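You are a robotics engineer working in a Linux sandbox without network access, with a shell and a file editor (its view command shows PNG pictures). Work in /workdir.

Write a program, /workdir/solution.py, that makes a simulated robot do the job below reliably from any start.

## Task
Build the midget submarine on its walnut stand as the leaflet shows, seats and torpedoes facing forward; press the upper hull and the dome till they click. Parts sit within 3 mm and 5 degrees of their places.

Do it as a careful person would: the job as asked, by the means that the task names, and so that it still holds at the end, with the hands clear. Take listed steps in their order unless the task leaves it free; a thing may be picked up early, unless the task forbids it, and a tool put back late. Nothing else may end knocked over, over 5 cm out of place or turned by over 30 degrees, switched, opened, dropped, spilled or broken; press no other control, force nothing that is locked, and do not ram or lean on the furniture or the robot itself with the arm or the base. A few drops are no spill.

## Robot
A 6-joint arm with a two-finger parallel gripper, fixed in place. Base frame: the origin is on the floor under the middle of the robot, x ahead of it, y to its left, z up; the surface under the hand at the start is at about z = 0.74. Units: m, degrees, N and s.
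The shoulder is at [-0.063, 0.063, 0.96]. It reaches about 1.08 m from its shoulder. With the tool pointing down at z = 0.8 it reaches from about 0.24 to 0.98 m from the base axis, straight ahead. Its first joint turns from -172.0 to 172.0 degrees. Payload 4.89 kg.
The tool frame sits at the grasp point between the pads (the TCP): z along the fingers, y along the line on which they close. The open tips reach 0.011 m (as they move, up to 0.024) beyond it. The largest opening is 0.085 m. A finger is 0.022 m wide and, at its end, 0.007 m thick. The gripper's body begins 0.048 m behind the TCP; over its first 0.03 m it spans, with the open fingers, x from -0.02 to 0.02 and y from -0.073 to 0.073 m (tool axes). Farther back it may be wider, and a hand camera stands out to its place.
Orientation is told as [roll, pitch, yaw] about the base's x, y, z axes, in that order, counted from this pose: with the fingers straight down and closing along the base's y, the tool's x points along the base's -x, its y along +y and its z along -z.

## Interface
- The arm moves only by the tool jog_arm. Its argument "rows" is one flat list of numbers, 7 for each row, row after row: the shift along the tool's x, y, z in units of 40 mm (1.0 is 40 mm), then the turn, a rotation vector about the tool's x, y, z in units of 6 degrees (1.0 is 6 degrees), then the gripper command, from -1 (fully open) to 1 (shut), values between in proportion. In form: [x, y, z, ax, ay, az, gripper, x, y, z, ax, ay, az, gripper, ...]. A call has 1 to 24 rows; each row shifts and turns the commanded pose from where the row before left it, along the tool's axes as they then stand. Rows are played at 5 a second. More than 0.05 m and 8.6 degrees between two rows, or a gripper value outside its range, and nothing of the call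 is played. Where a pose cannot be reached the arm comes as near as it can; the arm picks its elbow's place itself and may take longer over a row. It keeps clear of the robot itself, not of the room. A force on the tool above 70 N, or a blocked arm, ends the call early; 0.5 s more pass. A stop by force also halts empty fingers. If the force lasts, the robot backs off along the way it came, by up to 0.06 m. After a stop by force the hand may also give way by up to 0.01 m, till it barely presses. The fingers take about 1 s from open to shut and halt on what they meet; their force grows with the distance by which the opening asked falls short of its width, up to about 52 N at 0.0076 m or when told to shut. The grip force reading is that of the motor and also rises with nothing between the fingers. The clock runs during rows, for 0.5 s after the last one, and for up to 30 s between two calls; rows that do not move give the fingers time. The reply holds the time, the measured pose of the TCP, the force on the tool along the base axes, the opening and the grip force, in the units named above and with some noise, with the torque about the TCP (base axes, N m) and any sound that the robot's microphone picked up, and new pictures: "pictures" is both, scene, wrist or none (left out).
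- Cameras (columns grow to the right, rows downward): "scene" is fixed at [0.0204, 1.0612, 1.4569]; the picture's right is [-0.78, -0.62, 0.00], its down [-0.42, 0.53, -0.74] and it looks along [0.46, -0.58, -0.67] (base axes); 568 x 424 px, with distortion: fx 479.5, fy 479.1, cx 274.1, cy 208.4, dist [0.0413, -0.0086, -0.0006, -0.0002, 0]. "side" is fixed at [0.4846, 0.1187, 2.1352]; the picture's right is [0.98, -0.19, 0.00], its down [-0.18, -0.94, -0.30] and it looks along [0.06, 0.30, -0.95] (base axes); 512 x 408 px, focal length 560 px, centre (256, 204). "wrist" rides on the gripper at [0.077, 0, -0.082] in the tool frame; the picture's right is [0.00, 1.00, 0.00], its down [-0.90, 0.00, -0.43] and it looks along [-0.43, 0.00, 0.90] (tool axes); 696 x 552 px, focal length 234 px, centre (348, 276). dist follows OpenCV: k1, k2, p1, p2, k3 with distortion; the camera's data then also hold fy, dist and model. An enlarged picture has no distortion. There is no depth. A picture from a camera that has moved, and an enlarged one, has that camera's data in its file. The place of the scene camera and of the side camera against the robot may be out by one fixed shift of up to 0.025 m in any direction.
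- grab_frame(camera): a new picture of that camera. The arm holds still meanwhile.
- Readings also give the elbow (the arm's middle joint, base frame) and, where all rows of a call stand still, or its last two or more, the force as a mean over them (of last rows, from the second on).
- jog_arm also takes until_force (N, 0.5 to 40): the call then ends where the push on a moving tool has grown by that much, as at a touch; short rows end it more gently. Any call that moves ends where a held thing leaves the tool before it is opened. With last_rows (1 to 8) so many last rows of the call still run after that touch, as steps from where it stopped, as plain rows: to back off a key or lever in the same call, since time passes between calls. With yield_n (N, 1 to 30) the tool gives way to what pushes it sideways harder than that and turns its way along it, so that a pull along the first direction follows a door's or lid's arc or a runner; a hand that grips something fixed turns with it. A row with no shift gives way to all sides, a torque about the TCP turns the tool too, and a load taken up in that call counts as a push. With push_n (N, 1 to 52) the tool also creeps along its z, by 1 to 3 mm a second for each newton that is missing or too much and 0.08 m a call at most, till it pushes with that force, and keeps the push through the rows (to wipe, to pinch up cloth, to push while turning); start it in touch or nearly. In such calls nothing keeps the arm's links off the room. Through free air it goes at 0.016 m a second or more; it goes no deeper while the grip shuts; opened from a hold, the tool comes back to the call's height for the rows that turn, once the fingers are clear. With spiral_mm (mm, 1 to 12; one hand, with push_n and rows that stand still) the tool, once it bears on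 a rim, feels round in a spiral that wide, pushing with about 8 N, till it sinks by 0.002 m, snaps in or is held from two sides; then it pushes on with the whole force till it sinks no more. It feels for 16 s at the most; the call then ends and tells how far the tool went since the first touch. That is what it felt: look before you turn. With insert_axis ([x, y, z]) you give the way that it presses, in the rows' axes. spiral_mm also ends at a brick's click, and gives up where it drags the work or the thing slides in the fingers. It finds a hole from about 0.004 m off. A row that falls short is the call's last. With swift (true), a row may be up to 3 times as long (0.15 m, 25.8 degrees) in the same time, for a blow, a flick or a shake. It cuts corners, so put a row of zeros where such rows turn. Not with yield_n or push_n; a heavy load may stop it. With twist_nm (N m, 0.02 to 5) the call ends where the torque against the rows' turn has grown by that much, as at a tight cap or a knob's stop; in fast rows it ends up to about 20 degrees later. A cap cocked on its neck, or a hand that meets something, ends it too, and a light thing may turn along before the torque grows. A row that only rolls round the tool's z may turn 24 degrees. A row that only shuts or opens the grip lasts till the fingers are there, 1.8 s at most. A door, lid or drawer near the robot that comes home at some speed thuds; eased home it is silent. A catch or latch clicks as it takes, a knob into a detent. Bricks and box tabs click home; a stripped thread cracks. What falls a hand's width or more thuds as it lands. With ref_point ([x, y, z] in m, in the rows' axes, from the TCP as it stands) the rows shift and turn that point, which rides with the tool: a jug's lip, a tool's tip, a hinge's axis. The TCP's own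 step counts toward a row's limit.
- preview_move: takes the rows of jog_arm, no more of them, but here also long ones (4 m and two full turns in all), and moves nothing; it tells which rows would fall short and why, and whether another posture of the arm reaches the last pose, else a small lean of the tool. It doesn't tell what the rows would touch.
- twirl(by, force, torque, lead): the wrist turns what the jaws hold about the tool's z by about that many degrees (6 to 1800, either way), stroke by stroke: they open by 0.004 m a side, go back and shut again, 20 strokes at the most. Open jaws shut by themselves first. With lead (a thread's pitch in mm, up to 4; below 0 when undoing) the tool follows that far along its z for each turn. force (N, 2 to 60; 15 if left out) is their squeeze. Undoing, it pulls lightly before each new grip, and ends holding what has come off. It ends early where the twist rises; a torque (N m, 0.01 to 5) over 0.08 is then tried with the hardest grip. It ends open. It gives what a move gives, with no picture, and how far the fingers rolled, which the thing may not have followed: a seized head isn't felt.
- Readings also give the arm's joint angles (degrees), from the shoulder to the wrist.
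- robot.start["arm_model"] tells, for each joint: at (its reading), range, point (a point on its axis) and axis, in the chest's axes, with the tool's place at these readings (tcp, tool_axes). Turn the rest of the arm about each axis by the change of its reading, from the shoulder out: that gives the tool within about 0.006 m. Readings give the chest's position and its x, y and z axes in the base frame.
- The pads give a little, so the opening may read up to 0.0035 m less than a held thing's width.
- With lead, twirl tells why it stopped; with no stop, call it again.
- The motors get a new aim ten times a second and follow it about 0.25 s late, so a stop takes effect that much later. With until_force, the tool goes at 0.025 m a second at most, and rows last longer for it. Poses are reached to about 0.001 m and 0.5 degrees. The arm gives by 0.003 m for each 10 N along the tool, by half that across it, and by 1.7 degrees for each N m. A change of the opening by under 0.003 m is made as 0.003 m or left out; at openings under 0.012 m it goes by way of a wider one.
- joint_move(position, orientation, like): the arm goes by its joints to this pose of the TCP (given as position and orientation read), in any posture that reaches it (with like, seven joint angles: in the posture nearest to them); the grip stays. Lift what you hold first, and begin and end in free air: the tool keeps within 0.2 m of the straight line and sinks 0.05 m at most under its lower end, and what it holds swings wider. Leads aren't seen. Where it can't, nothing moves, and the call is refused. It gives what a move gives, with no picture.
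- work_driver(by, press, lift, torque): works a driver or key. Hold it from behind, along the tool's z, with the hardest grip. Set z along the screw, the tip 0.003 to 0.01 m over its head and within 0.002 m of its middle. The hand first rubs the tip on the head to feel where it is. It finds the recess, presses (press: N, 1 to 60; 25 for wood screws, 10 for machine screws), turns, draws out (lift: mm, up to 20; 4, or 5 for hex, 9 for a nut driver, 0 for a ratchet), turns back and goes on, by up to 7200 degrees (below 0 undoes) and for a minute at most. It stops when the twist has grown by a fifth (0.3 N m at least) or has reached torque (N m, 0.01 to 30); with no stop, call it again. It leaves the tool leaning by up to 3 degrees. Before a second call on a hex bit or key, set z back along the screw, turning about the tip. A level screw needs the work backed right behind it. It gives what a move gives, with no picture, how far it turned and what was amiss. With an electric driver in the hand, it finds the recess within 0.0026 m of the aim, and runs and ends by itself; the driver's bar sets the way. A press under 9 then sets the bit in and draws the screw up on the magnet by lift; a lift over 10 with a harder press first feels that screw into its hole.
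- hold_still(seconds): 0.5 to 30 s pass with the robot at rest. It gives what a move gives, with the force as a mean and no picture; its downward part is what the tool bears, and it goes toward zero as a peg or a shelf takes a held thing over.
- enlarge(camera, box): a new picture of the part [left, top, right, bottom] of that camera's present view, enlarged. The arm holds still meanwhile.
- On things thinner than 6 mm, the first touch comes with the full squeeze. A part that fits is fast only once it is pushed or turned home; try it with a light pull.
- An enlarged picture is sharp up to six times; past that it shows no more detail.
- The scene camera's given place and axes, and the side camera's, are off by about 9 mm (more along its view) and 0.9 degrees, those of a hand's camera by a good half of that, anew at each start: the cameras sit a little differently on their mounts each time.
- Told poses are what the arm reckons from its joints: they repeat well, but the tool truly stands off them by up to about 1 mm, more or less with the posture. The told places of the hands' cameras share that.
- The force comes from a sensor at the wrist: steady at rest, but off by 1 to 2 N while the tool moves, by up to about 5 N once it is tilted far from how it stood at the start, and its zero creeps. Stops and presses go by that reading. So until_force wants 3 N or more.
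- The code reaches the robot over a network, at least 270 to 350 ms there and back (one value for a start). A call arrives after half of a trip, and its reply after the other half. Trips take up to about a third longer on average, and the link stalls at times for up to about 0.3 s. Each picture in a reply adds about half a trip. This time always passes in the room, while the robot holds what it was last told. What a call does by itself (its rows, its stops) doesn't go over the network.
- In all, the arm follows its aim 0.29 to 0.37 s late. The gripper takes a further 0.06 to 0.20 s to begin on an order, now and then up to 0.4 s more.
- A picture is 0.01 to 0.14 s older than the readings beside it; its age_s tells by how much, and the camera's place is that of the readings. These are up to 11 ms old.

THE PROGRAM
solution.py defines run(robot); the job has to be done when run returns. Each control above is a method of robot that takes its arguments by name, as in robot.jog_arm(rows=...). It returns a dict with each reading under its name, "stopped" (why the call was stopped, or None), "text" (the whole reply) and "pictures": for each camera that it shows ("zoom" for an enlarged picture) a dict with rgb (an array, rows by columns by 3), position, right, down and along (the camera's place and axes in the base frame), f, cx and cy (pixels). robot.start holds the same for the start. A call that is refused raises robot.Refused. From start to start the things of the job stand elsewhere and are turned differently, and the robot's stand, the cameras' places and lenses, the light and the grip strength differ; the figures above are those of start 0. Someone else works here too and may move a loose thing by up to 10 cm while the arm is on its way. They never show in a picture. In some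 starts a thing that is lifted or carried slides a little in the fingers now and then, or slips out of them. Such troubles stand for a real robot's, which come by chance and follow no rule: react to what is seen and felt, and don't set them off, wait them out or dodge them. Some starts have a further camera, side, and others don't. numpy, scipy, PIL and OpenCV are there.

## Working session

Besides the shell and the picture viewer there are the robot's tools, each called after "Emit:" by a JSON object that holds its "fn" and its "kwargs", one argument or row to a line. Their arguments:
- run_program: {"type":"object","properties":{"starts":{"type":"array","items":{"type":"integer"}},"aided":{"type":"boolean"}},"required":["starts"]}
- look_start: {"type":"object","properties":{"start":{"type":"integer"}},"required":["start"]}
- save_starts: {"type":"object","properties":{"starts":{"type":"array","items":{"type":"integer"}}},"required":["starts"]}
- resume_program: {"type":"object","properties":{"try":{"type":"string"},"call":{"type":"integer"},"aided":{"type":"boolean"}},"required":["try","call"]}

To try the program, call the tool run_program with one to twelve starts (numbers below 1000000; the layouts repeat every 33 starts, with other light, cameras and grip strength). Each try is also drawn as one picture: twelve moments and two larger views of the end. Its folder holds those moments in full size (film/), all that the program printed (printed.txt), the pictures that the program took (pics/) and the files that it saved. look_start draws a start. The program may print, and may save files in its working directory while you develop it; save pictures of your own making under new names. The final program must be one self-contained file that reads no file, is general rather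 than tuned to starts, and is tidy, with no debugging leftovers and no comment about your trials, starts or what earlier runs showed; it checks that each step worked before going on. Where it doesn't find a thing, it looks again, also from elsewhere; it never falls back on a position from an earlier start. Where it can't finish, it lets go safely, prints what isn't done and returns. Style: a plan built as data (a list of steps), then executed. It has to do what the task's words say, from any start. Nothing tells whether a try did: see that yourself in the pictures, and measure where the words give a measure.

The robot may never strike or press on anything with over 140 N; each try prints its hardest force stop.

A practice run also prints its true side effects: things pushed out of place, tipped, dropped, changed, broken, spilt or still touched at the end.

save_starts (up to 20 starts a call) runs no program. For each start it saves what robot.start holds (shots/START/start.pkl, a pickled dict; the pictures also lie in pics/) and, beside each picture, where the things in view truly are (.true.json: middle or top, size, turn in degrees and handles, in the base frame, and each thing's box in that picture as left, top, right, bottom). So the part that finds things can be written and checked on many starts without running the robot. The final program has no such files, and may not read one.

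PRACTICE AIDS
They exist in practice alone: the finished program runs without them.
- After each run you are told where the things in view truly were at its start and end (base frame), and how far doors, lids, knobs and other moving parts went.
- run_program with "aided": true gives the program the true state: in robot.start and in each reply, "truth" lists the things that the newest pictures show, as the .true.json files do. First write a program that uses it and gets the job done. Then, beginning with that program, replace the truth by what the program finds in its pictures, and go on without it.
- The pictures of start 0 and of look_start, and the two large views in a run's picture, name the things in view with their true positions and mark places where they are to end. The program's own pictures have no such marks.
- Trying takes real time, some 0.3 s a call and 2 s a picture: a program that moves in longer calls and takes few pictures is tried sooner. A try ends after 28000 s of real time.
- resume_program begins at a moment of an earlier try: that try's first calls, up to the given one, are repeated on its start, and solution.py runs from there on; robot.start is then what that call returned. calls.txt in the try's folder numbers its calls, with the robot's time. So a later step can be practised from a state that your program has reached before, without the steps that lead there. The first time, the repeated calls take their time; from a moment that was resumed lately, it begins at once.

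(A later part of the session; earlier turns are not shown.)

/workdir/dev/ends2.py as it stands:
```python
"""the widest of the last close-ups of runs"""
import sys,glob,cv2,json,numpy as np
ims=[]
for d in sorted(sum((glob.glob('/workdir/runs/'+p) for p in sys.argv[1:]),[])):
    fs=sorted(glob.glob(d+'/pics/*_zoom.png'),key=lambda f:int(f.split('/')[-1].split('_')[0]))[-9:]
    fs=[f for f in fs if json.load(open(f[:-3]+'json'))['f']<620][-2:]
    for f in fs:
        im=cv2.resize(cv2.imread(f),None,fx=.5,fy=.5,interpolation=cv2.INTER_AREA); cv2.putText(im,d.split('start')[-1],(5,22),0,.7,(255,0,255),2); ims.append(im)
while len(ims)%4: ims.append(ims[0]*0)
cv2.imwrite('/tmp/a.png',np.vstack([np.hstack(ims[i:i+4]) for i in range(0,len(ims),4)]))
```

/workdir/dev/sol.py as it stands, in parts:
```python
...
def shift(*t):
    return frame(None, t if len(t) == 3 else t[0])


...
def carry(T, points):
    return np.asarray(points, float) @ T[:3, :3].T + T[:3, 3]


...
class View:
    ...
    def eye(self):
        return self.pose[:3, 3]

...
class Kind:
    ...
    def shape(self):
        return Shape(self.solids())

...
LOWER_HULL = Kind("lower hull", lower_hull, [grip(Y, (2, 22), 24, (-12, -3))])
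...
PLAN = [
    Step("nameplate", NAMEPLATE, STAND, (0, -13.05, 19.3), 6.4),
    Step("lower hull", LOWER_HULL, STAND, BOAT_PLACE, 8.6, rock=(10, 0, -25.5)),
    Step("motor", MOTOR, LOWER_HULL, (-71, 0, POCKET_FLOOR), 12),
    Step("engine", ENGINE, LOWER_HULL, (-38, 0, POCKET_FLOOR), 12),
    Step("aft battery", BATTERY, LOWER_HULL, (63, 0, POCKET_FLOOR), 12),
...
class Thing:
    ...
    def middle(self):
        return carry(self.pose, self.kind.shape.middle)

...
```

View /tmp/a.png

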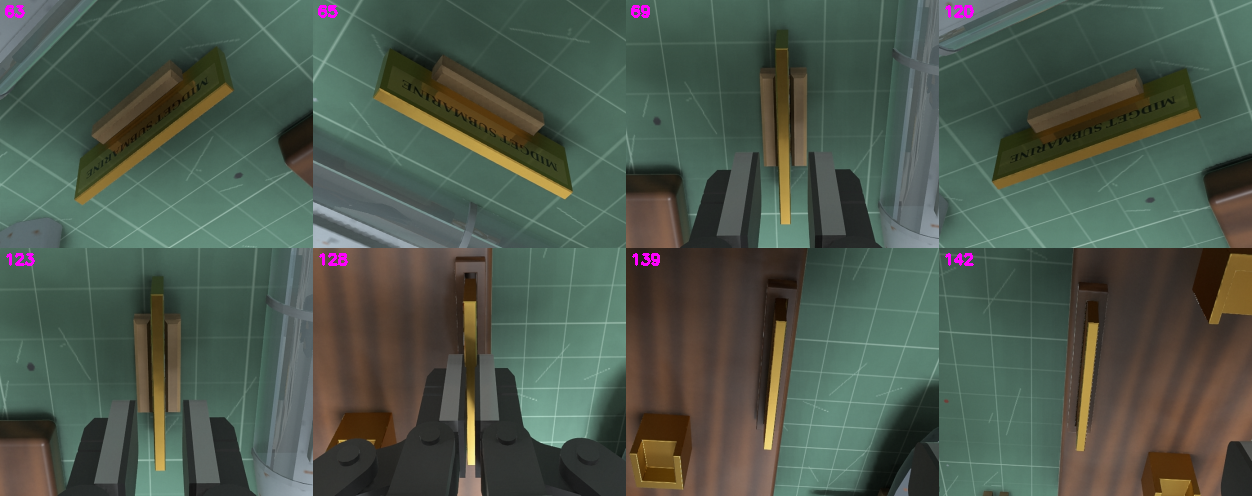

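```bash
cd /workdir; cmp solution.py dev/solution_v051.py && echo same
```

```text
same
```

Emit:
{"fn": "run_program", "kwargs": {
  "starts": [7024,7025,7027,7028,7029,7031,7037,7042]
}}

```text
start 7024: the program ran to its end; ended at 1724 s after 754 calls; force stops 0; side effects: none; picture: runs/053_start7024/film.png
truly, at the start (base frame, m): lower hull middle [0.376, 0.564, 0.77], turned -45.0 degrees; blue electric motor middle [0.443, 0.648, 0.764], turned -42.0 degrees; green diesel engine middle [0.308, 0.782, 0.759], turned -58.0 degrees; cream bulkhead middle [0.518, 0.793, 0.766], turned -45.0 degrees; crew seat middle [0.436, 0.728, 0.764], turned 67.0 degrees; red battery bank middle [0.4, 0.781, 0.762], turned -127.0 degrees; cream bulkhead middle [0.468, 0.843, 0.766], turned -45.0 degrees; crew seat middle [0.322, 0.808, 0.751], turned 151.0 degrees; red battery bank middle [0.472, 0.682, 0.762], turned 155.0 degrees; conning tower middle [0.743, 0.285, 0.769], turned -45.0 degrees; silver periscope middle [0.85, 0.355, 0.785], turned -45.0 degrees; black air mast middle [0.842, 0.259, 0.772], turned -101.0 degrees; bow casing middle [0.666, 0.591, 0.756], turned -39.0 degrees; tail fin middle [0.799, 0.352, 0.767], turned -33.0 degrees; ring propeller middle [0.854, 0.431, 0.764], turned -32.0 degrees; red-nosed torpedo middle [0.619, 0.692, 0.765], turned -45.0 degrees
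truly, at the end (base frame, m): lower hull middle [0.616, 0.541, 0.807], turned -45.0 degrees; blue electric motor middle [0.571, 0.586, 0.823], turned -45.0 degrees; green diesel engine middle [0.595, 0.562, 0.823], turned -45.0 degrees; cream bulkhead middle [0.612, 0.546, 0.825], turned -45.0 degrees; crew seat middle [0.623, 0.535, 0.823], turned -45.0 degrees; red battery bank middle [0.688, 0.469, 0.821], turned -45.0 degrees; cream bulkhead middle [0.653, 0.505, 0.825], turned -45.0 degrees; crew seat middle [0.641, 0.516, 0.823], turned -45.0 degrees; red battery bank middle [0.666, 0.491, 0.822], turned 135.0 degrees; conning tower middle [0.629, 0.529, 0.867], turned -45.0 degrees; silver periscope middle [0.649, 0.51, 0.901], turned -43.0 degrees; black air mast middle [0.609, 0.549, 0.888], turned -100.0 degrees; bow casing middle [0.687, 0.471, 0.855], turned -45.0 degrees; tail fin middle [0.525, 0.631, 0.856], turned -45.0 degrees; ring propeller middle [0.5, 0.656, 0.818], turned -45.0 degrees; red-nosed torpedo middle [0.596, 0.495, 0.806], turned -45.0 degrees
fore seat: it slipped out of the fingers
The submarine is built.

start 7025: the program ran to its end; ended at 1690 s after 726 calls; force stops 0; side effects: none; picture: runs/053_start7025/film.png
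truly, at the start (base frame, m): lower hull middle [0.305, 0.494, 0.77], turned -45.0 degrees; blue electric motor middle [0.454, 0.598, 0.764], turned 93.0 degrees; green diesel engine middle [0.308, 0.74, 0.764], turned -114.0 degrees; cream bulkhead middle [0.447, 0.723, 0.766], turned -45.0 degrees; crew seat middle [0.373, 0.622, 0.764], turned -15.0 degrees; red battery bank middle [0.32, 0.655, 0.762], turned 69.0 degrees; cream bulkhead middle [0.397, 0.772, 0.766], turned -45.0 degrees; crew seat middle [0.39, 0.56, 0.764], turned 26.0 degrees; red battery bank middle [0.392, 0.818, 0.762], turned -1.0 degrees; conning tower middle [0.799, 0.196, 0.769], turned -146.0 degrees; silver periscope middle [0.779, 0.284, 0.785], turned -45.0 degrees; black air mast middle [0.911, 0.298, 0.772], turned 88.0 degrees; bow casing middle [0.678, 0.305, 0.756], turned 118.0 degrees; tail fin middle [0.656, 0.239, 0.767], turned -108.0 degrees; ring propeller middle [0.667, 0.204, 0.756], turned -135.0 degrees; red-nosed torpedo middle [0.549, 0.621, 0.765], turned -45.0 degrees
truly, at the end (base frame, m): lower hull middle [0.546, 0.471, 0.807], turned -45.0 degrees; blue electric motor middle [0.502, 0.515, 0.823], turned 136.0 degrees; green diesel engine middle [0.525, 0.492, 0.823], turned -45.0 degrees; cream bulkhead middle [0.542, 0.475, 0.825], turned -45.0 degrees; crew seat middle [0.571, 0.446, 0.823], turned -45.0 degrees; red battery bank middle [0.597, 0.421, 0.822], turned 135.0 degrees; cream bulkhead middle [0.583, 0.435, 0.825], turned -45.0 degrees; crew seat middle [0.553, 0.464, 0.823], turned -45.0 degrees; red battery bank middle [0.619, 0.399, 0.821], turned -45.0 degrees; conning tower middle [0.559, 0.458, 0.867], turned -45.0 degrees; silver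 periscope middle [0.579, 0.439, 0.901], turned -49.0 degrees; black air mast middle [0.539, 0.478, 0.888], turned 90.0 degrees; bow casing middle [0.618, 0.4, 0.855], turned -44.0 degrees; tail fin middle [0.456, 0.561, 0.856], turned -44.0 degrees; ring propeller middle [0.431, 0.586, 0.818], turned -45.0 degrees; red-nosed torpedo middle [0.593, 0.492, 0.806], turned -45.0 degrees
port torpedo: it slipped out of the fingers
The submarine is built.

start 7027: the program ran to its end; ended at 1521 s after 636 calls; force stops 0; side effects: none; picture: runs/053_start7027/film.png
truly, at the start (base frame, m): lower hull middle [0.27, 0.529, 0.77], turned -45.0 degrees; blue electric motor middle [0.383, 0.665, 0.764], turned 136.0 degrees; green diesel engine middle [0.42, 0.694, 0.764], turned -136.0 degrees; cream bulkhead middle [0.412, 0.758, 0.766], turned -45.0 degrees; crew seat middle [0.249, 0.798, 0.751], turned -23.0 degrees; red battery bank middle [0.36, 0.605, 0.762], turned 23.0 degrees; cream bulkhead middle [0.362, 0.808, 0.766], turned -45.0 degrees; crew seat middle [0.215, 0.733, 0.764], turned 171.0 degrees; red battery bank middle [0.333, 0.732, 0.762], turned 151.0 degrees; conning tower middle [0.49, 0.392, 0.769], turned -45.0 degrees; silver periscope middle [0.744, 0.32, 0.785], turned -45.0 degrees; black air mast middle [0.696, 0.187, 0.772], turned 176.0 degrees; bow casing middle [0.696, 0.348, 0.756], turned 138.0 degrees; tail fin middle [0.6, 0.333, 0.767], turned -51.0 degrees; ring propeller middle [0.848, 0.33, 0.764], turned -107.0 degrees; red-nosed torpedo middle [0.513, 0.656, 0.765], turned -45.0 degrees
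truly, at the end (base frame, m): lower hull middle [0.511, 0.506, 0.807], turned -45.0 degrees; blue electric motor middle [0.466, 0.551, 0.823], turned 135.0 degrees; green diesel engine middle [0.49, 0.528, 0.823], turned 135.0 degrees; cream bulkhead middle [0.507, 0.511, 0.825], turned -44.0 degrees; crew seat middle [0.536, 0.482, 0.823], turned -44.0 degrees; red battery bank middle [0.561, 0.457, 0.822], turned -45.0 degrees; cream bulkhead middle [0.548, 0.47, 0.825], turned -45.0 degrees; crew seat middle [0.518, 0.499, 0.823], turned -44.0 degrees; red battery bank middle [0.584, 0.434, 0.821], turned 135.0 degrees; conning tower middle [0.524, 0.493, 0.867], turned -44.0 degrees; silver periscope middle [0.544, 0.475, 0.901], turned -47.0 degrees; black air mast middle [0.504, 0.514, 0.888], turned 175.0 degrees; bow casing middle [0.583, 0.435, 0.855], turned -45.0 degrees; tail fin middle [0.421, 0.595, 0.856], turned -45.0 degrees; ring propeller middle [0.395, 0.621, 0.818], turned 135.0 degrees; red-nosed torpedo middle [0.491, 0.459, 0.806], turned -45.0 degrees
The submarine is built.

start 7028: the program ran to its end; ended at 1668 s after 728 calls; force stops 0; side effects: none; picture: runs/053_start7028/film.png
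truly, at the start (base frame, m): lower hull middle [0.293, 0.652, 0.77], turned -47.0 degrees; blue electric motor middle [0.419, 0.781, 0.764], turned -118.0 degrees; green diesel engine middle [0.478, 0.734, 0.764], turned -163.0 degrees; cream bulkhead middle [0.518, 0.793, 0.766], turned -45.0 degrees; crew seat middle [0.429, 0.847, 0.764], turned 152.0 degrees; red battery bank middle [0.535, 0.701, 0.762], turned 44.0 degrees; cream bulkhead middle [0.468, 0.843, 0.766], turned -45.0 degrees; crew seat middle [0.353, 0.804, 0.764], turned -79.0 degrees; red battery bank middle [0.465, 0.5, 0.762], turned -45.0 degrees; conning tower middle [0.796, 0.424, 0.769], turned -137.0 degrees; silver periscope middle [0.85, 0.355, 0.785], turned -45.0 degrees; black air mast middle [0.965, 0.348, 0.772], turned 30.0 degrees; bow casing middle [0.524, 0.417, 0.756], turned 165.0 degrees; tail fin middle [0.739, 0.284, 0.767], turned 44.0 degrees; ring propeller middle [0.953, 0.453, 0.746], turned 116.0 degrees; red-nosed torpedo middle [0.619, 0.692, 0.765], turned -45.0 degrees
truly, at the end (base frame, m): lower hull middle [0.616, 0.541, 0.807], turned -45.0 degrees; blue electric motor middle [0.572, 0.585, 0.823], turned -45.0 degrees; green diesel engine middle [0.595, 0.562, 0.823], turned 135.0 degrees; cream bulkhead middle [0.612, 0.545, 0.825], turned -45.0 degrees; crew seat middle [0.624, 0.534, 0.823], turned -45.0 degrees; red battery bank middle [0.688, 0.469, 0.821], turned -45.0 degrees; cream bulkhead middle [0.653, 0.505, 0.825], turned -45.0 degrees; crew seat middle [0.641, 0.516, 0.823], turned -45.0 degrees; red battery bank middle [0.667, 0.491, 0.822], turned -45.0 degrees; conning tower middle [0.63, 0.527, 0.867], turned -44.0 degrees;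 silver periscope middle [0.649, 0.508, 0.901], turned -42.0 degrees; black air mast middle [0.609, 0.547, 0.888], turned 31.0 degrees; bow casing middle [0.688, 0.47, 0.855], turned -45.0 degrees; tail fin middle [0.527, 0.63, 0.856], turned -45.0 degrees; ring propeller middle [0.501, 0.656, 0.818], turned 136.0 degrees; red-nosed torpedo middle [0.596, 0.494, 0.806], turned -45.0 degrees
engine: it has slid too far in the fingers
The submarine is built.

start 7029: the program ran to its end; ended at 2795 s after 1171 calls; force stops 0; side effects: none; picture: runs/053_start7029/film.png
truly, at the start (base frame, m): lower hull middle [0.315, 0.592, 0.77], turned -45.0 degrees; blue electric motor middle [0.395, 0.797, 0.764], turned -160.0 degrees; green diesel engine middle [0.451, 0.709, 0.764], turned 129.0 degrees; cream bulkhead middle [0.482, 0.829, 0.766], turned -45.0 degrees; crew seat middle [0.349, 0.688, 0.764], turned 70.0 degrees; red battery bank middle [0.338, 0.83, 0.762], turned -11.0 degrees; cream bulkhead middle [0.433, 0.878, 0.766], turned -45.0 degrees; crew seat middle [0.274, 0.792, 0.764], turned -160.0 degrees; red battery bank middle [0.391, 0.883, 0.762], turned 142.0 degrees; conning tower middle [0.718, 0.444, 0.769], turned 26.0 degrees; silver periscope middle [0.815, 0.39, 0.785], turned -45.0 degrees; black air mast middle [0.689, 0.565, 0.772], turned 142.0 degrees; bow casing middle [0.734, 0.331, 0.756], turned -31.0 degrees; tail fin middle [0.96, 0.455, 0.748], turned -116.0 degrees; ring propeller middle [0.867, 0.414, 0.764], turned -67.0 degrees; red-nosed torpedo middle [0.584, 0.727, 0.765], turned -45.0 degrees
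truly, at the end (base frame, m): lower hull middle [0.584, 0.572, 0.807], turned -45.0 degrees; blue electric motor middle [0.539, 0.617, 0.823], turned 135.0 degrees; green diesel engine middle [0.562, 0.593, 0.823], turned 135.0 degrees; cream bulkhead middle [0.579, 0.577, 0.825], turned -45.0 degrees; crew seat middle [0.59, 0.565, 0.823], turned -45.0 degrees; red battery bank middle [0.633, 0.522, 0.822], turned -45.0 degrees; cream bulkhead middle [0.62, 0.536, 0.825], turned 135.0 degrees; crew seat middle [0.608, 0.548, 0.823], turned -45.0 degrees; red battery bank middle [0.655, 0.5, 0.821], turned 135.0 degrees; conning tower middle [0.597, 0.559, 0.867], turned -45.0 degrees; silver periscope middle [0.617, 0.54, 0.901], turned -47.0 degrees; black air mast middle [0.577, 0.579, 0.888], turned 142.0 degrees; bow casing middle [0.654, 0.5, 0.855], turned -46.0 degrees; tail fin middle [0.494, 0.663, 0.856], turned -45.0 degrees; ring propeller middle [0.469, 0.688, 0.818], turned -45.0 degrees; red-nosed torpedo middle [0.563, 0.525, 0.806], turned -45.0 degrees
fore bulkhead: it slipped out of the fingers
fore bulkhead: it does not go into its place
upper hull: it slipped out of the fingers
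conning tower: it slipped out of the fingers
starboard torpedo: it slipped out of the fingers
The submarine is built.

start 7031: the program ran to its end; ended at 1944 s after 851 calls; force stops 0; side effects: none; picture: runs/053_start7031/film.png
truly, at the start (base frame, m): lower hull middle [0.376, 0.494, 0.77], turned -45.0 degrees; blue electric motor middle [0.52, 0.779, 0.76], turned 174.0 degrees; green diesel engine middle [0.488, 0.559, 0.764], turned 134.0 degrees; cream bulkhead middle [0.518, 0.723, 0.766], turned -45.0 degrees; crew seat middle [0.374, 0.699, 0.764], turned -19.0 degrees; red battery bank middle [0.425, 0.589, 0.762], turned 164.0 degrees; cream bulkhead middle [0.468, 0.772, 0.766], turned -45.0 degrees; crew seat middle [0.567, 0.621, 0.764], turned -112.0 degrees; red battery bank middle [0.4, 0.659, 0.762], turned -39.0 degrees; conning tower middle [0.803, 0.338, 0.769], turned 89.0 degrees; silver periscope middle [0.85, 0.284, 0.785], turned -45.0 degrees; black air mast middle [0.943, 0.353, 0.762], turned -63.0 degrees; bow casing middle [0.785, 0.244, 0.756], turned -12.0 degrees; tail fin middle [0.717, 0.331, 0.767], turned -43.0 degrees; ring propeller middle [0.847, 0.205, 0.764], turned 128.0 degrees; red-nosed torpedo middle [0.619, 0.621, 0.765], turned -45.0 degrees
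truly, at the end (base frame, m): lower hull middle [0.618, 0.47, 0.807], turned -45.0 degrees; blue electric motor middle [0.574, 0.515, 0.823], turned 135.0 degrees; green diesel engine middle [0.597, 0.491, 0.823], turned 135.0 degrees; cream bulkhead middle [0.613, 0.475, 0.825], turned -45.0 degrees; crew seat middle [0.642, 0.446, 0.823], turned -45.0 degrees; red battery bank middle [0.667, 0.42, 0.822], turned 135.0 degrees; cream bulkhead middle [0.654, 0.434, 0.825], turned -45.0 degrees; crew seat middle [0.625, 0.463, 0.823], turned -45.0 degrees; red battery bank middle [0.69, 0.398, 0.821], turned -45.0 degrees; conning tower middle [0.631, 0.457, 0.867], turned -44.0 degrees; silver periscope middle [0.65, 0.438, 0.901], turned -47.0 degrees; black air mast middle [0.61, 0.477, 0.888], turned -73.0 degrees; bow casing middle [0.689, 0.399, 0.855], turned -45.0 degrees; tail fin middle [0.528, 0.56, 0.856], turned -45.0 degrees; ring propeller middle [0.502, 0.586, 0.818], turned -45.0 degrees; red-nosed torpedo middle [0.597, 0.423, 0.806], turned -45.0 degrees
upper hull: it slipped out of the fingers
propeller: the lower hull is not where it was
The submarine is built.

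start 7037: the program ran to its end; ended at 1613 s after 655 calls; force stops 0; side effects: none; picture: runs/053_start7037/film.png
truly, at the start (base frame, m): lower hull middle [0.199, 0.529, 0.77], turned -45.0 degrees; blue electric motor middle [0.275, 0.606, 0.764], turned -103.0 degrees; green diesel engine middle [0.225, 0.675, 0.764], turned -9.0 degrees; cream bulkhead middle [0.341, 0.758, 0.766], turned -45.0 degrees; crew seat middle [0.558, 0.489, 0.764], turned -151.0 degrees; red battery bank middle [0.257, 0.767, 0.762], turned 33.0 degrees; cream bulkhead middle [0.291, 0.808, 0.766], turned -45.0 degrees; crew seat middle [0.147, 0.734, 0.764], turned -33.0 degrees; red battery bank middle [0.338, 0.646, 0.762], turned 58.0 degrees; conning tower middle [0.566, 0.25, 0.769], turned -45.0 degrees; silver periscope middle [0.673, 0.32, 0.785], turned -45.0 degrees; black air mast middle [0.708, 0.344, 0.772], turned -168.0 degrees; bow casing middle [0.569, 0.328, 0.756], turned 169.0 degrees; tail fin middle [0.524, 0.354, 0.767], turned 50.0 degrees; ring propeller middle [0.597, 0.407, 0.764], turned -94.0 degrees; red-nosed torpedo middle [0.443, 0.656, 0.765], turned -45.0 degrees
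truly, at the end (base frame, m): lower hull middle [0.44, 0.507, 0.807], turned -45.0 degrees; blue electric motor middle [0.395, 0.551, 0.823], turned -45.0 degrees; green diesel engine middle [0.418, 0.528, 0.823], turned -45.0 degrees; cream bulkhead middle [0.435, 0.511, 0.825], turned -45.0 degrees; crew seat middle [0.447, 0.5, 0.823], turned -45.0 degrees; red battery bank middle [0.512, 0.435, 0.821], turned -45.0 degrees; cream bulkhead middle [0.477, 0.471, 0.825], turned -45.0 degrees; crew seat middle [0.465, 0.482, 0.823], turned -45.0 degrees; red battery bank middle [0.49, 0.456, 0.822], turned 135.0 degrees; conning tower middle [0.453, 0.494, 0.867], turned -45.0 degrees; silver periscope middle [0.472, 0.475, 0.901], turned -46.0 degrees; black air mast middle [0.433, 0.515, 0.888], turned -167.0 degrees; bow casing middle [0.511, 0.436, 0.855], turned -45.0 degrees; tail fin middle [0.35, 0.597, 0.856], turned -45.0 degrees; ring propeller middle [0.324, 0.622, 0.818], turned 135.0 degrees; red-nosed torpedo middle [0.42, 0.459, 0.806], turned -45.0 degrees
The submarine is built.

start 7042: the program ran to its end; ended at 1664 s after 724 calls; force stops 0; side effects: none; picture: runs/053_start7042/film.png
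truly, at the start (base frame, m): lower hull middle [0.235, 0.564, 0.77], turned -45.0 degrees; blue electric motor middle [0.364, 0.643, 0.764], turned -21.0 degrees; green diesel engine middle [0.243, 0.813, 0.764], turned -50.0 degrees; cream bulkhead middle [0.376, 0.793, 0.766], turned -45.0 degrees; crew seat middle [0.424, 0.454, 0.764], turned -38.0 degrees; red battery bank middle [0.298, 0.863, 0.762], turned -14.0 degrees; cream bulkhead middle [0.327, 0.843, 0.766], turned -45.0 degrees; crew seat middle [0.411, 0.696, 0.764], turned -133.0 degrees; red battery bank middle [0.33, 0.68, 0.762], turned 164.0 degrees; conning tower middle [0.601, 0.285, 0.769], turned -45.0 degrees; silver periscope middle [0.709, 0.355, 0.785], turned -45.0 degrees; black air mast middle [0.572, 0.373, 0.772], turned 136.0 degrees; bow casing middle [0.781, 0.301, 0.756], turned -77.0 degrees; tail fin middle [0.705, 0.416, 0.767], turned -134.0 degrees; ring propeller middle [0.472, 0.411, 0.764], turned 18.0 degrees; red-nosed torpedo middle [0.478, 0.692, 0.765], turned -45.0 degrees
truly, at the end (base frame, m): lower hull middle [0.476, 0.541, 0.807], turned -45.0 degrees; blue electric motor middle [0.431, 0.586, 0.823], turned -44.0 degrees; green diesel engine middle [0.454, 0.563, 0.823], turned -45.0 degrees; cream bulkhead middle [0.472, 0.546, 0.825], turned -45.0 degrees; crew seat middle [0.483, 0.535, 0.823], turned -45.0 degrees; red battery bank middle [0.549, 0.47, 0.821], turned -45.0 degrees; cream bulkhead middle [0.512, 0.505, 0.825], turned -45.0 degrees; crew seat middle [0.501, 0.517, 0.823], turned -45.0 degrees; red battery bank middle [0.526, 0.492, 0.822], turned 135.0 degrees; conning tower middle [0.489, 0.529, 0.867], turned -45.0 degrees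; silver periscope middle [0.509, 0.509, 0.901], turned -47.0 degrees; black air mast middle [0.469, 0.549, 0.888], turned 138.0 degrees; bow casing middle [0.548, 0.471, 0.855], turned -45.0 degrees; tail fin middle [0.385, 0.631, 0.856], turned -45.0 degrees; ring propeller middle [0.36, 0.656, 0.818], turned -45.0 degrees; red-nosed torpedo middle [0.523, 0.562, 0.806], turned -45.0 degrees
upper hull: the upper hull is not where it was
The submarine is built.
```

```bash
cd /workdir; cmp solution.py dev/solution_v051.py && echo same; python dev/ends2.py '053_*'; cd dev; python - <<'E'
import numpy as np, sol
from sol import *
# true end positions (mm): hull, motor, engine, bulkheads, seats, batteries, tower, periscope, mast, casing, fin, propeller, torpedo
T={7046:"477 470 432 515 456 491 472 474 513 434 484 463 502 445 526 420 548 398 490 457 510 437 470 477 547 398 387 560 362 585 456 423",
7014:"545 470 500 514 523 491 541 474 582 433 552 463 570 445 595 419 617 397 558 456 578 437 539 477 617 398 455 559 429 585 525 422",
7016:"440 506 395 550 418 528 435 511 477 470 446 500 465 482 490 456 512 435 453 494 473 475 433 514 511 435 350 596 324 621 419 459",
7017:"615 470 570 514 594 491 611 474 652 433 622 463 640 445 665 420 688 398 628 457 648 438 608 477 686 399 524 559 499 585 595 424",
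7019:"475 541 430 586 453 563 470 546 511 505 481 534 500 516 525 491 547 469 488 528 508 509 468 548 546 470 384 631 359 656 454 494",
7020:"475 471 431 515 454 491 471 475 512 434 483 464 501 446 526 421 547 399 489 457 508 438 468 478 547 399 385 560 360 586 456 423",
7021:"474 611 429 655 453 632 469 616 511 574 481 604 499 586 524 561 546 538 487 597 507 578 467 618 545 539 384 701 359 726 453 564",
7023:"547 471 502 515 526 492 543 475 583 434 554 464 572 446 598 421 620 399 560 458 580 439 540 478 618 400 456 560 431 585 527 423",
7024:"616 541 571 586 595 562 612 546 653 505 623 535 641 516 666 491 688 469 629 529 649 510 609 549 687 471 525 631 500 656 596 495",
7025:"546 471 502 515 525 492 542 475 583 435 553 464 571 446 597 421 619 399 559 458 579 439 539 478 618 400 456 561 431 586 593 492",
7027:"511 506 466 551 490 528 507 511 548 470 518 499 536 482 561 457 584 434 524 493 544 475 504 514 583 435 421 595 395 621 491 459",
7028:"616 541 572 585 595 562 612 545 653 505 624 534 641 516 667 491 688 469 630 527 649 508 609 547 688 470 527 630 501 656 596 494",
7029:"584 572 539 617 562 593 579 577 620 536 590 565 608 548 633 522 655 500 597 559 617 540 577 579 654 500 494 663 469 688 563 525",
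7031:"618 470 574 515 597 491 613 475 654 434 625 463 642 446 667 420 690 398 631 457 650 438 610 477 689 399 528 560 502 586 597 423",
7037:"440 507 395 551 418 528 435 511 477 471 447 500 465 482 490 456 512 435 453 494 472 475 433 515 511 436 350 597 324 622 420 459",
7042:"476 541 431 586 454 563 472 546 512 505 483 535 501 517 526 492 549 470 489 529 509 509 469 549 548 471 385 631 360 656 523 562"}
names="motor,engine,aft bulkhead,fore bulkhead,aft seat,fore seat,aft battery,fore battery,conning tower,periscope,air mast,bow casing,tail fin,propeller,port torpedo".split(',')
pose={}; 
for s in PLAN[2:]:
    base=np.eye(4) if s.carrier is LOWER_HULL else pose[s.carrier.name]
    pose[s.label]=base@shift(s.place)
kind={s.label:s.kind for s in PLAN}
nom=np.array([carry(pose[n],kind[n].shape.middle)[:2]-LOWER_HULL.shape.middle[:2] for n in names]); E=[]
for k,v in T.items():
    p=np.array(v.split(),float).reshape(-1,2); d=p[1:]-p[0]; uv=np.c_[d[:,0]-d[:,1],d[:,0]+d[:,1]]/2**.5; uv[-1,1]=abs(uv[-1,1]); E.append(uv-nom)
E=np.array(E)
for i,n in enumerate(names): print('%-14s mean %s worst %.1f'%(n,E[:,i].mean(0).round(1),np.linalg.norm(E[:,i],axis=1).max()))
E
```

```text
same
motor          mean [ 0.4 -0.2] worst 1.3
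engine         mean [ 0.4 -0.1] worst 1.7
aft bulkhead   mean [0.7 0. ] worst 1.3
fore bulkhead  mean [0.6 0.2] worst 1.3
aft seat       mean [0.4 0.1] worst 1.4
fore seat      mean [0.7 0.2] worst 1.9
aft battery    mean [0.3 0. ] worst 1.2
fore battery   mean [0.5 0.1] worst 1.5
conning tower  mean [-1.8  0. ] worst 2.7
periscope      mean [-1.5  0.5] worst 2.7
air mast       mean [-1.6  0.2] worst 2.2
bow casing     mean [0.3 0. ] worst 1.4
tail fin       mean [ 0.3 -0.4] worst 1.6
propeller      mean [ 0.4 -0.4] worst 1.7
port torpedo   mean [0.5 0.8] worst 2.2
```

View /tmp/a.png

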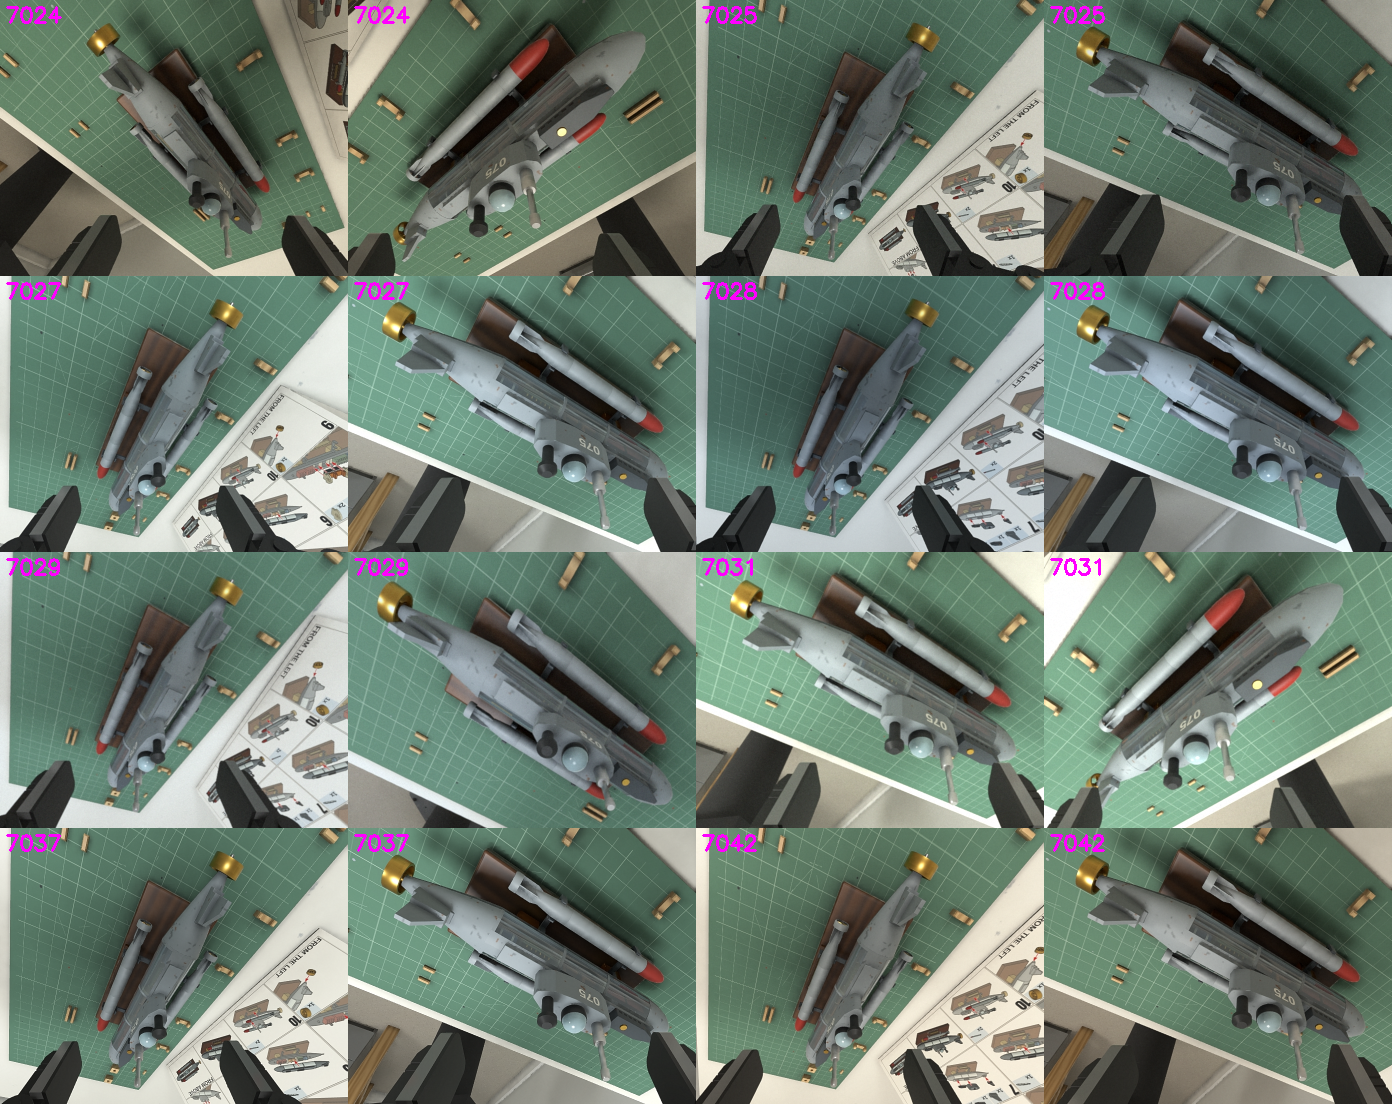

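```bash
cd /workdir && cmp solution.py dev/solution_v051.py && echo "same as tested version" && python3 -c "import ast;t=ast.parse(open('solution.py').read());print('parses; run defined:',any(isinstance(n,ast.FunctionDef) and n.name=='run' for n in t.body))" && wc -l solution.py && (grep -nE "\bopen\(|pickle|np\.load|imread|imwrite|truth" solution.py || echo "no file access, no use of truth")
```

```text
same as tested version
parses; run defined: True
2618 solution.py
no file access, no use of truth
```

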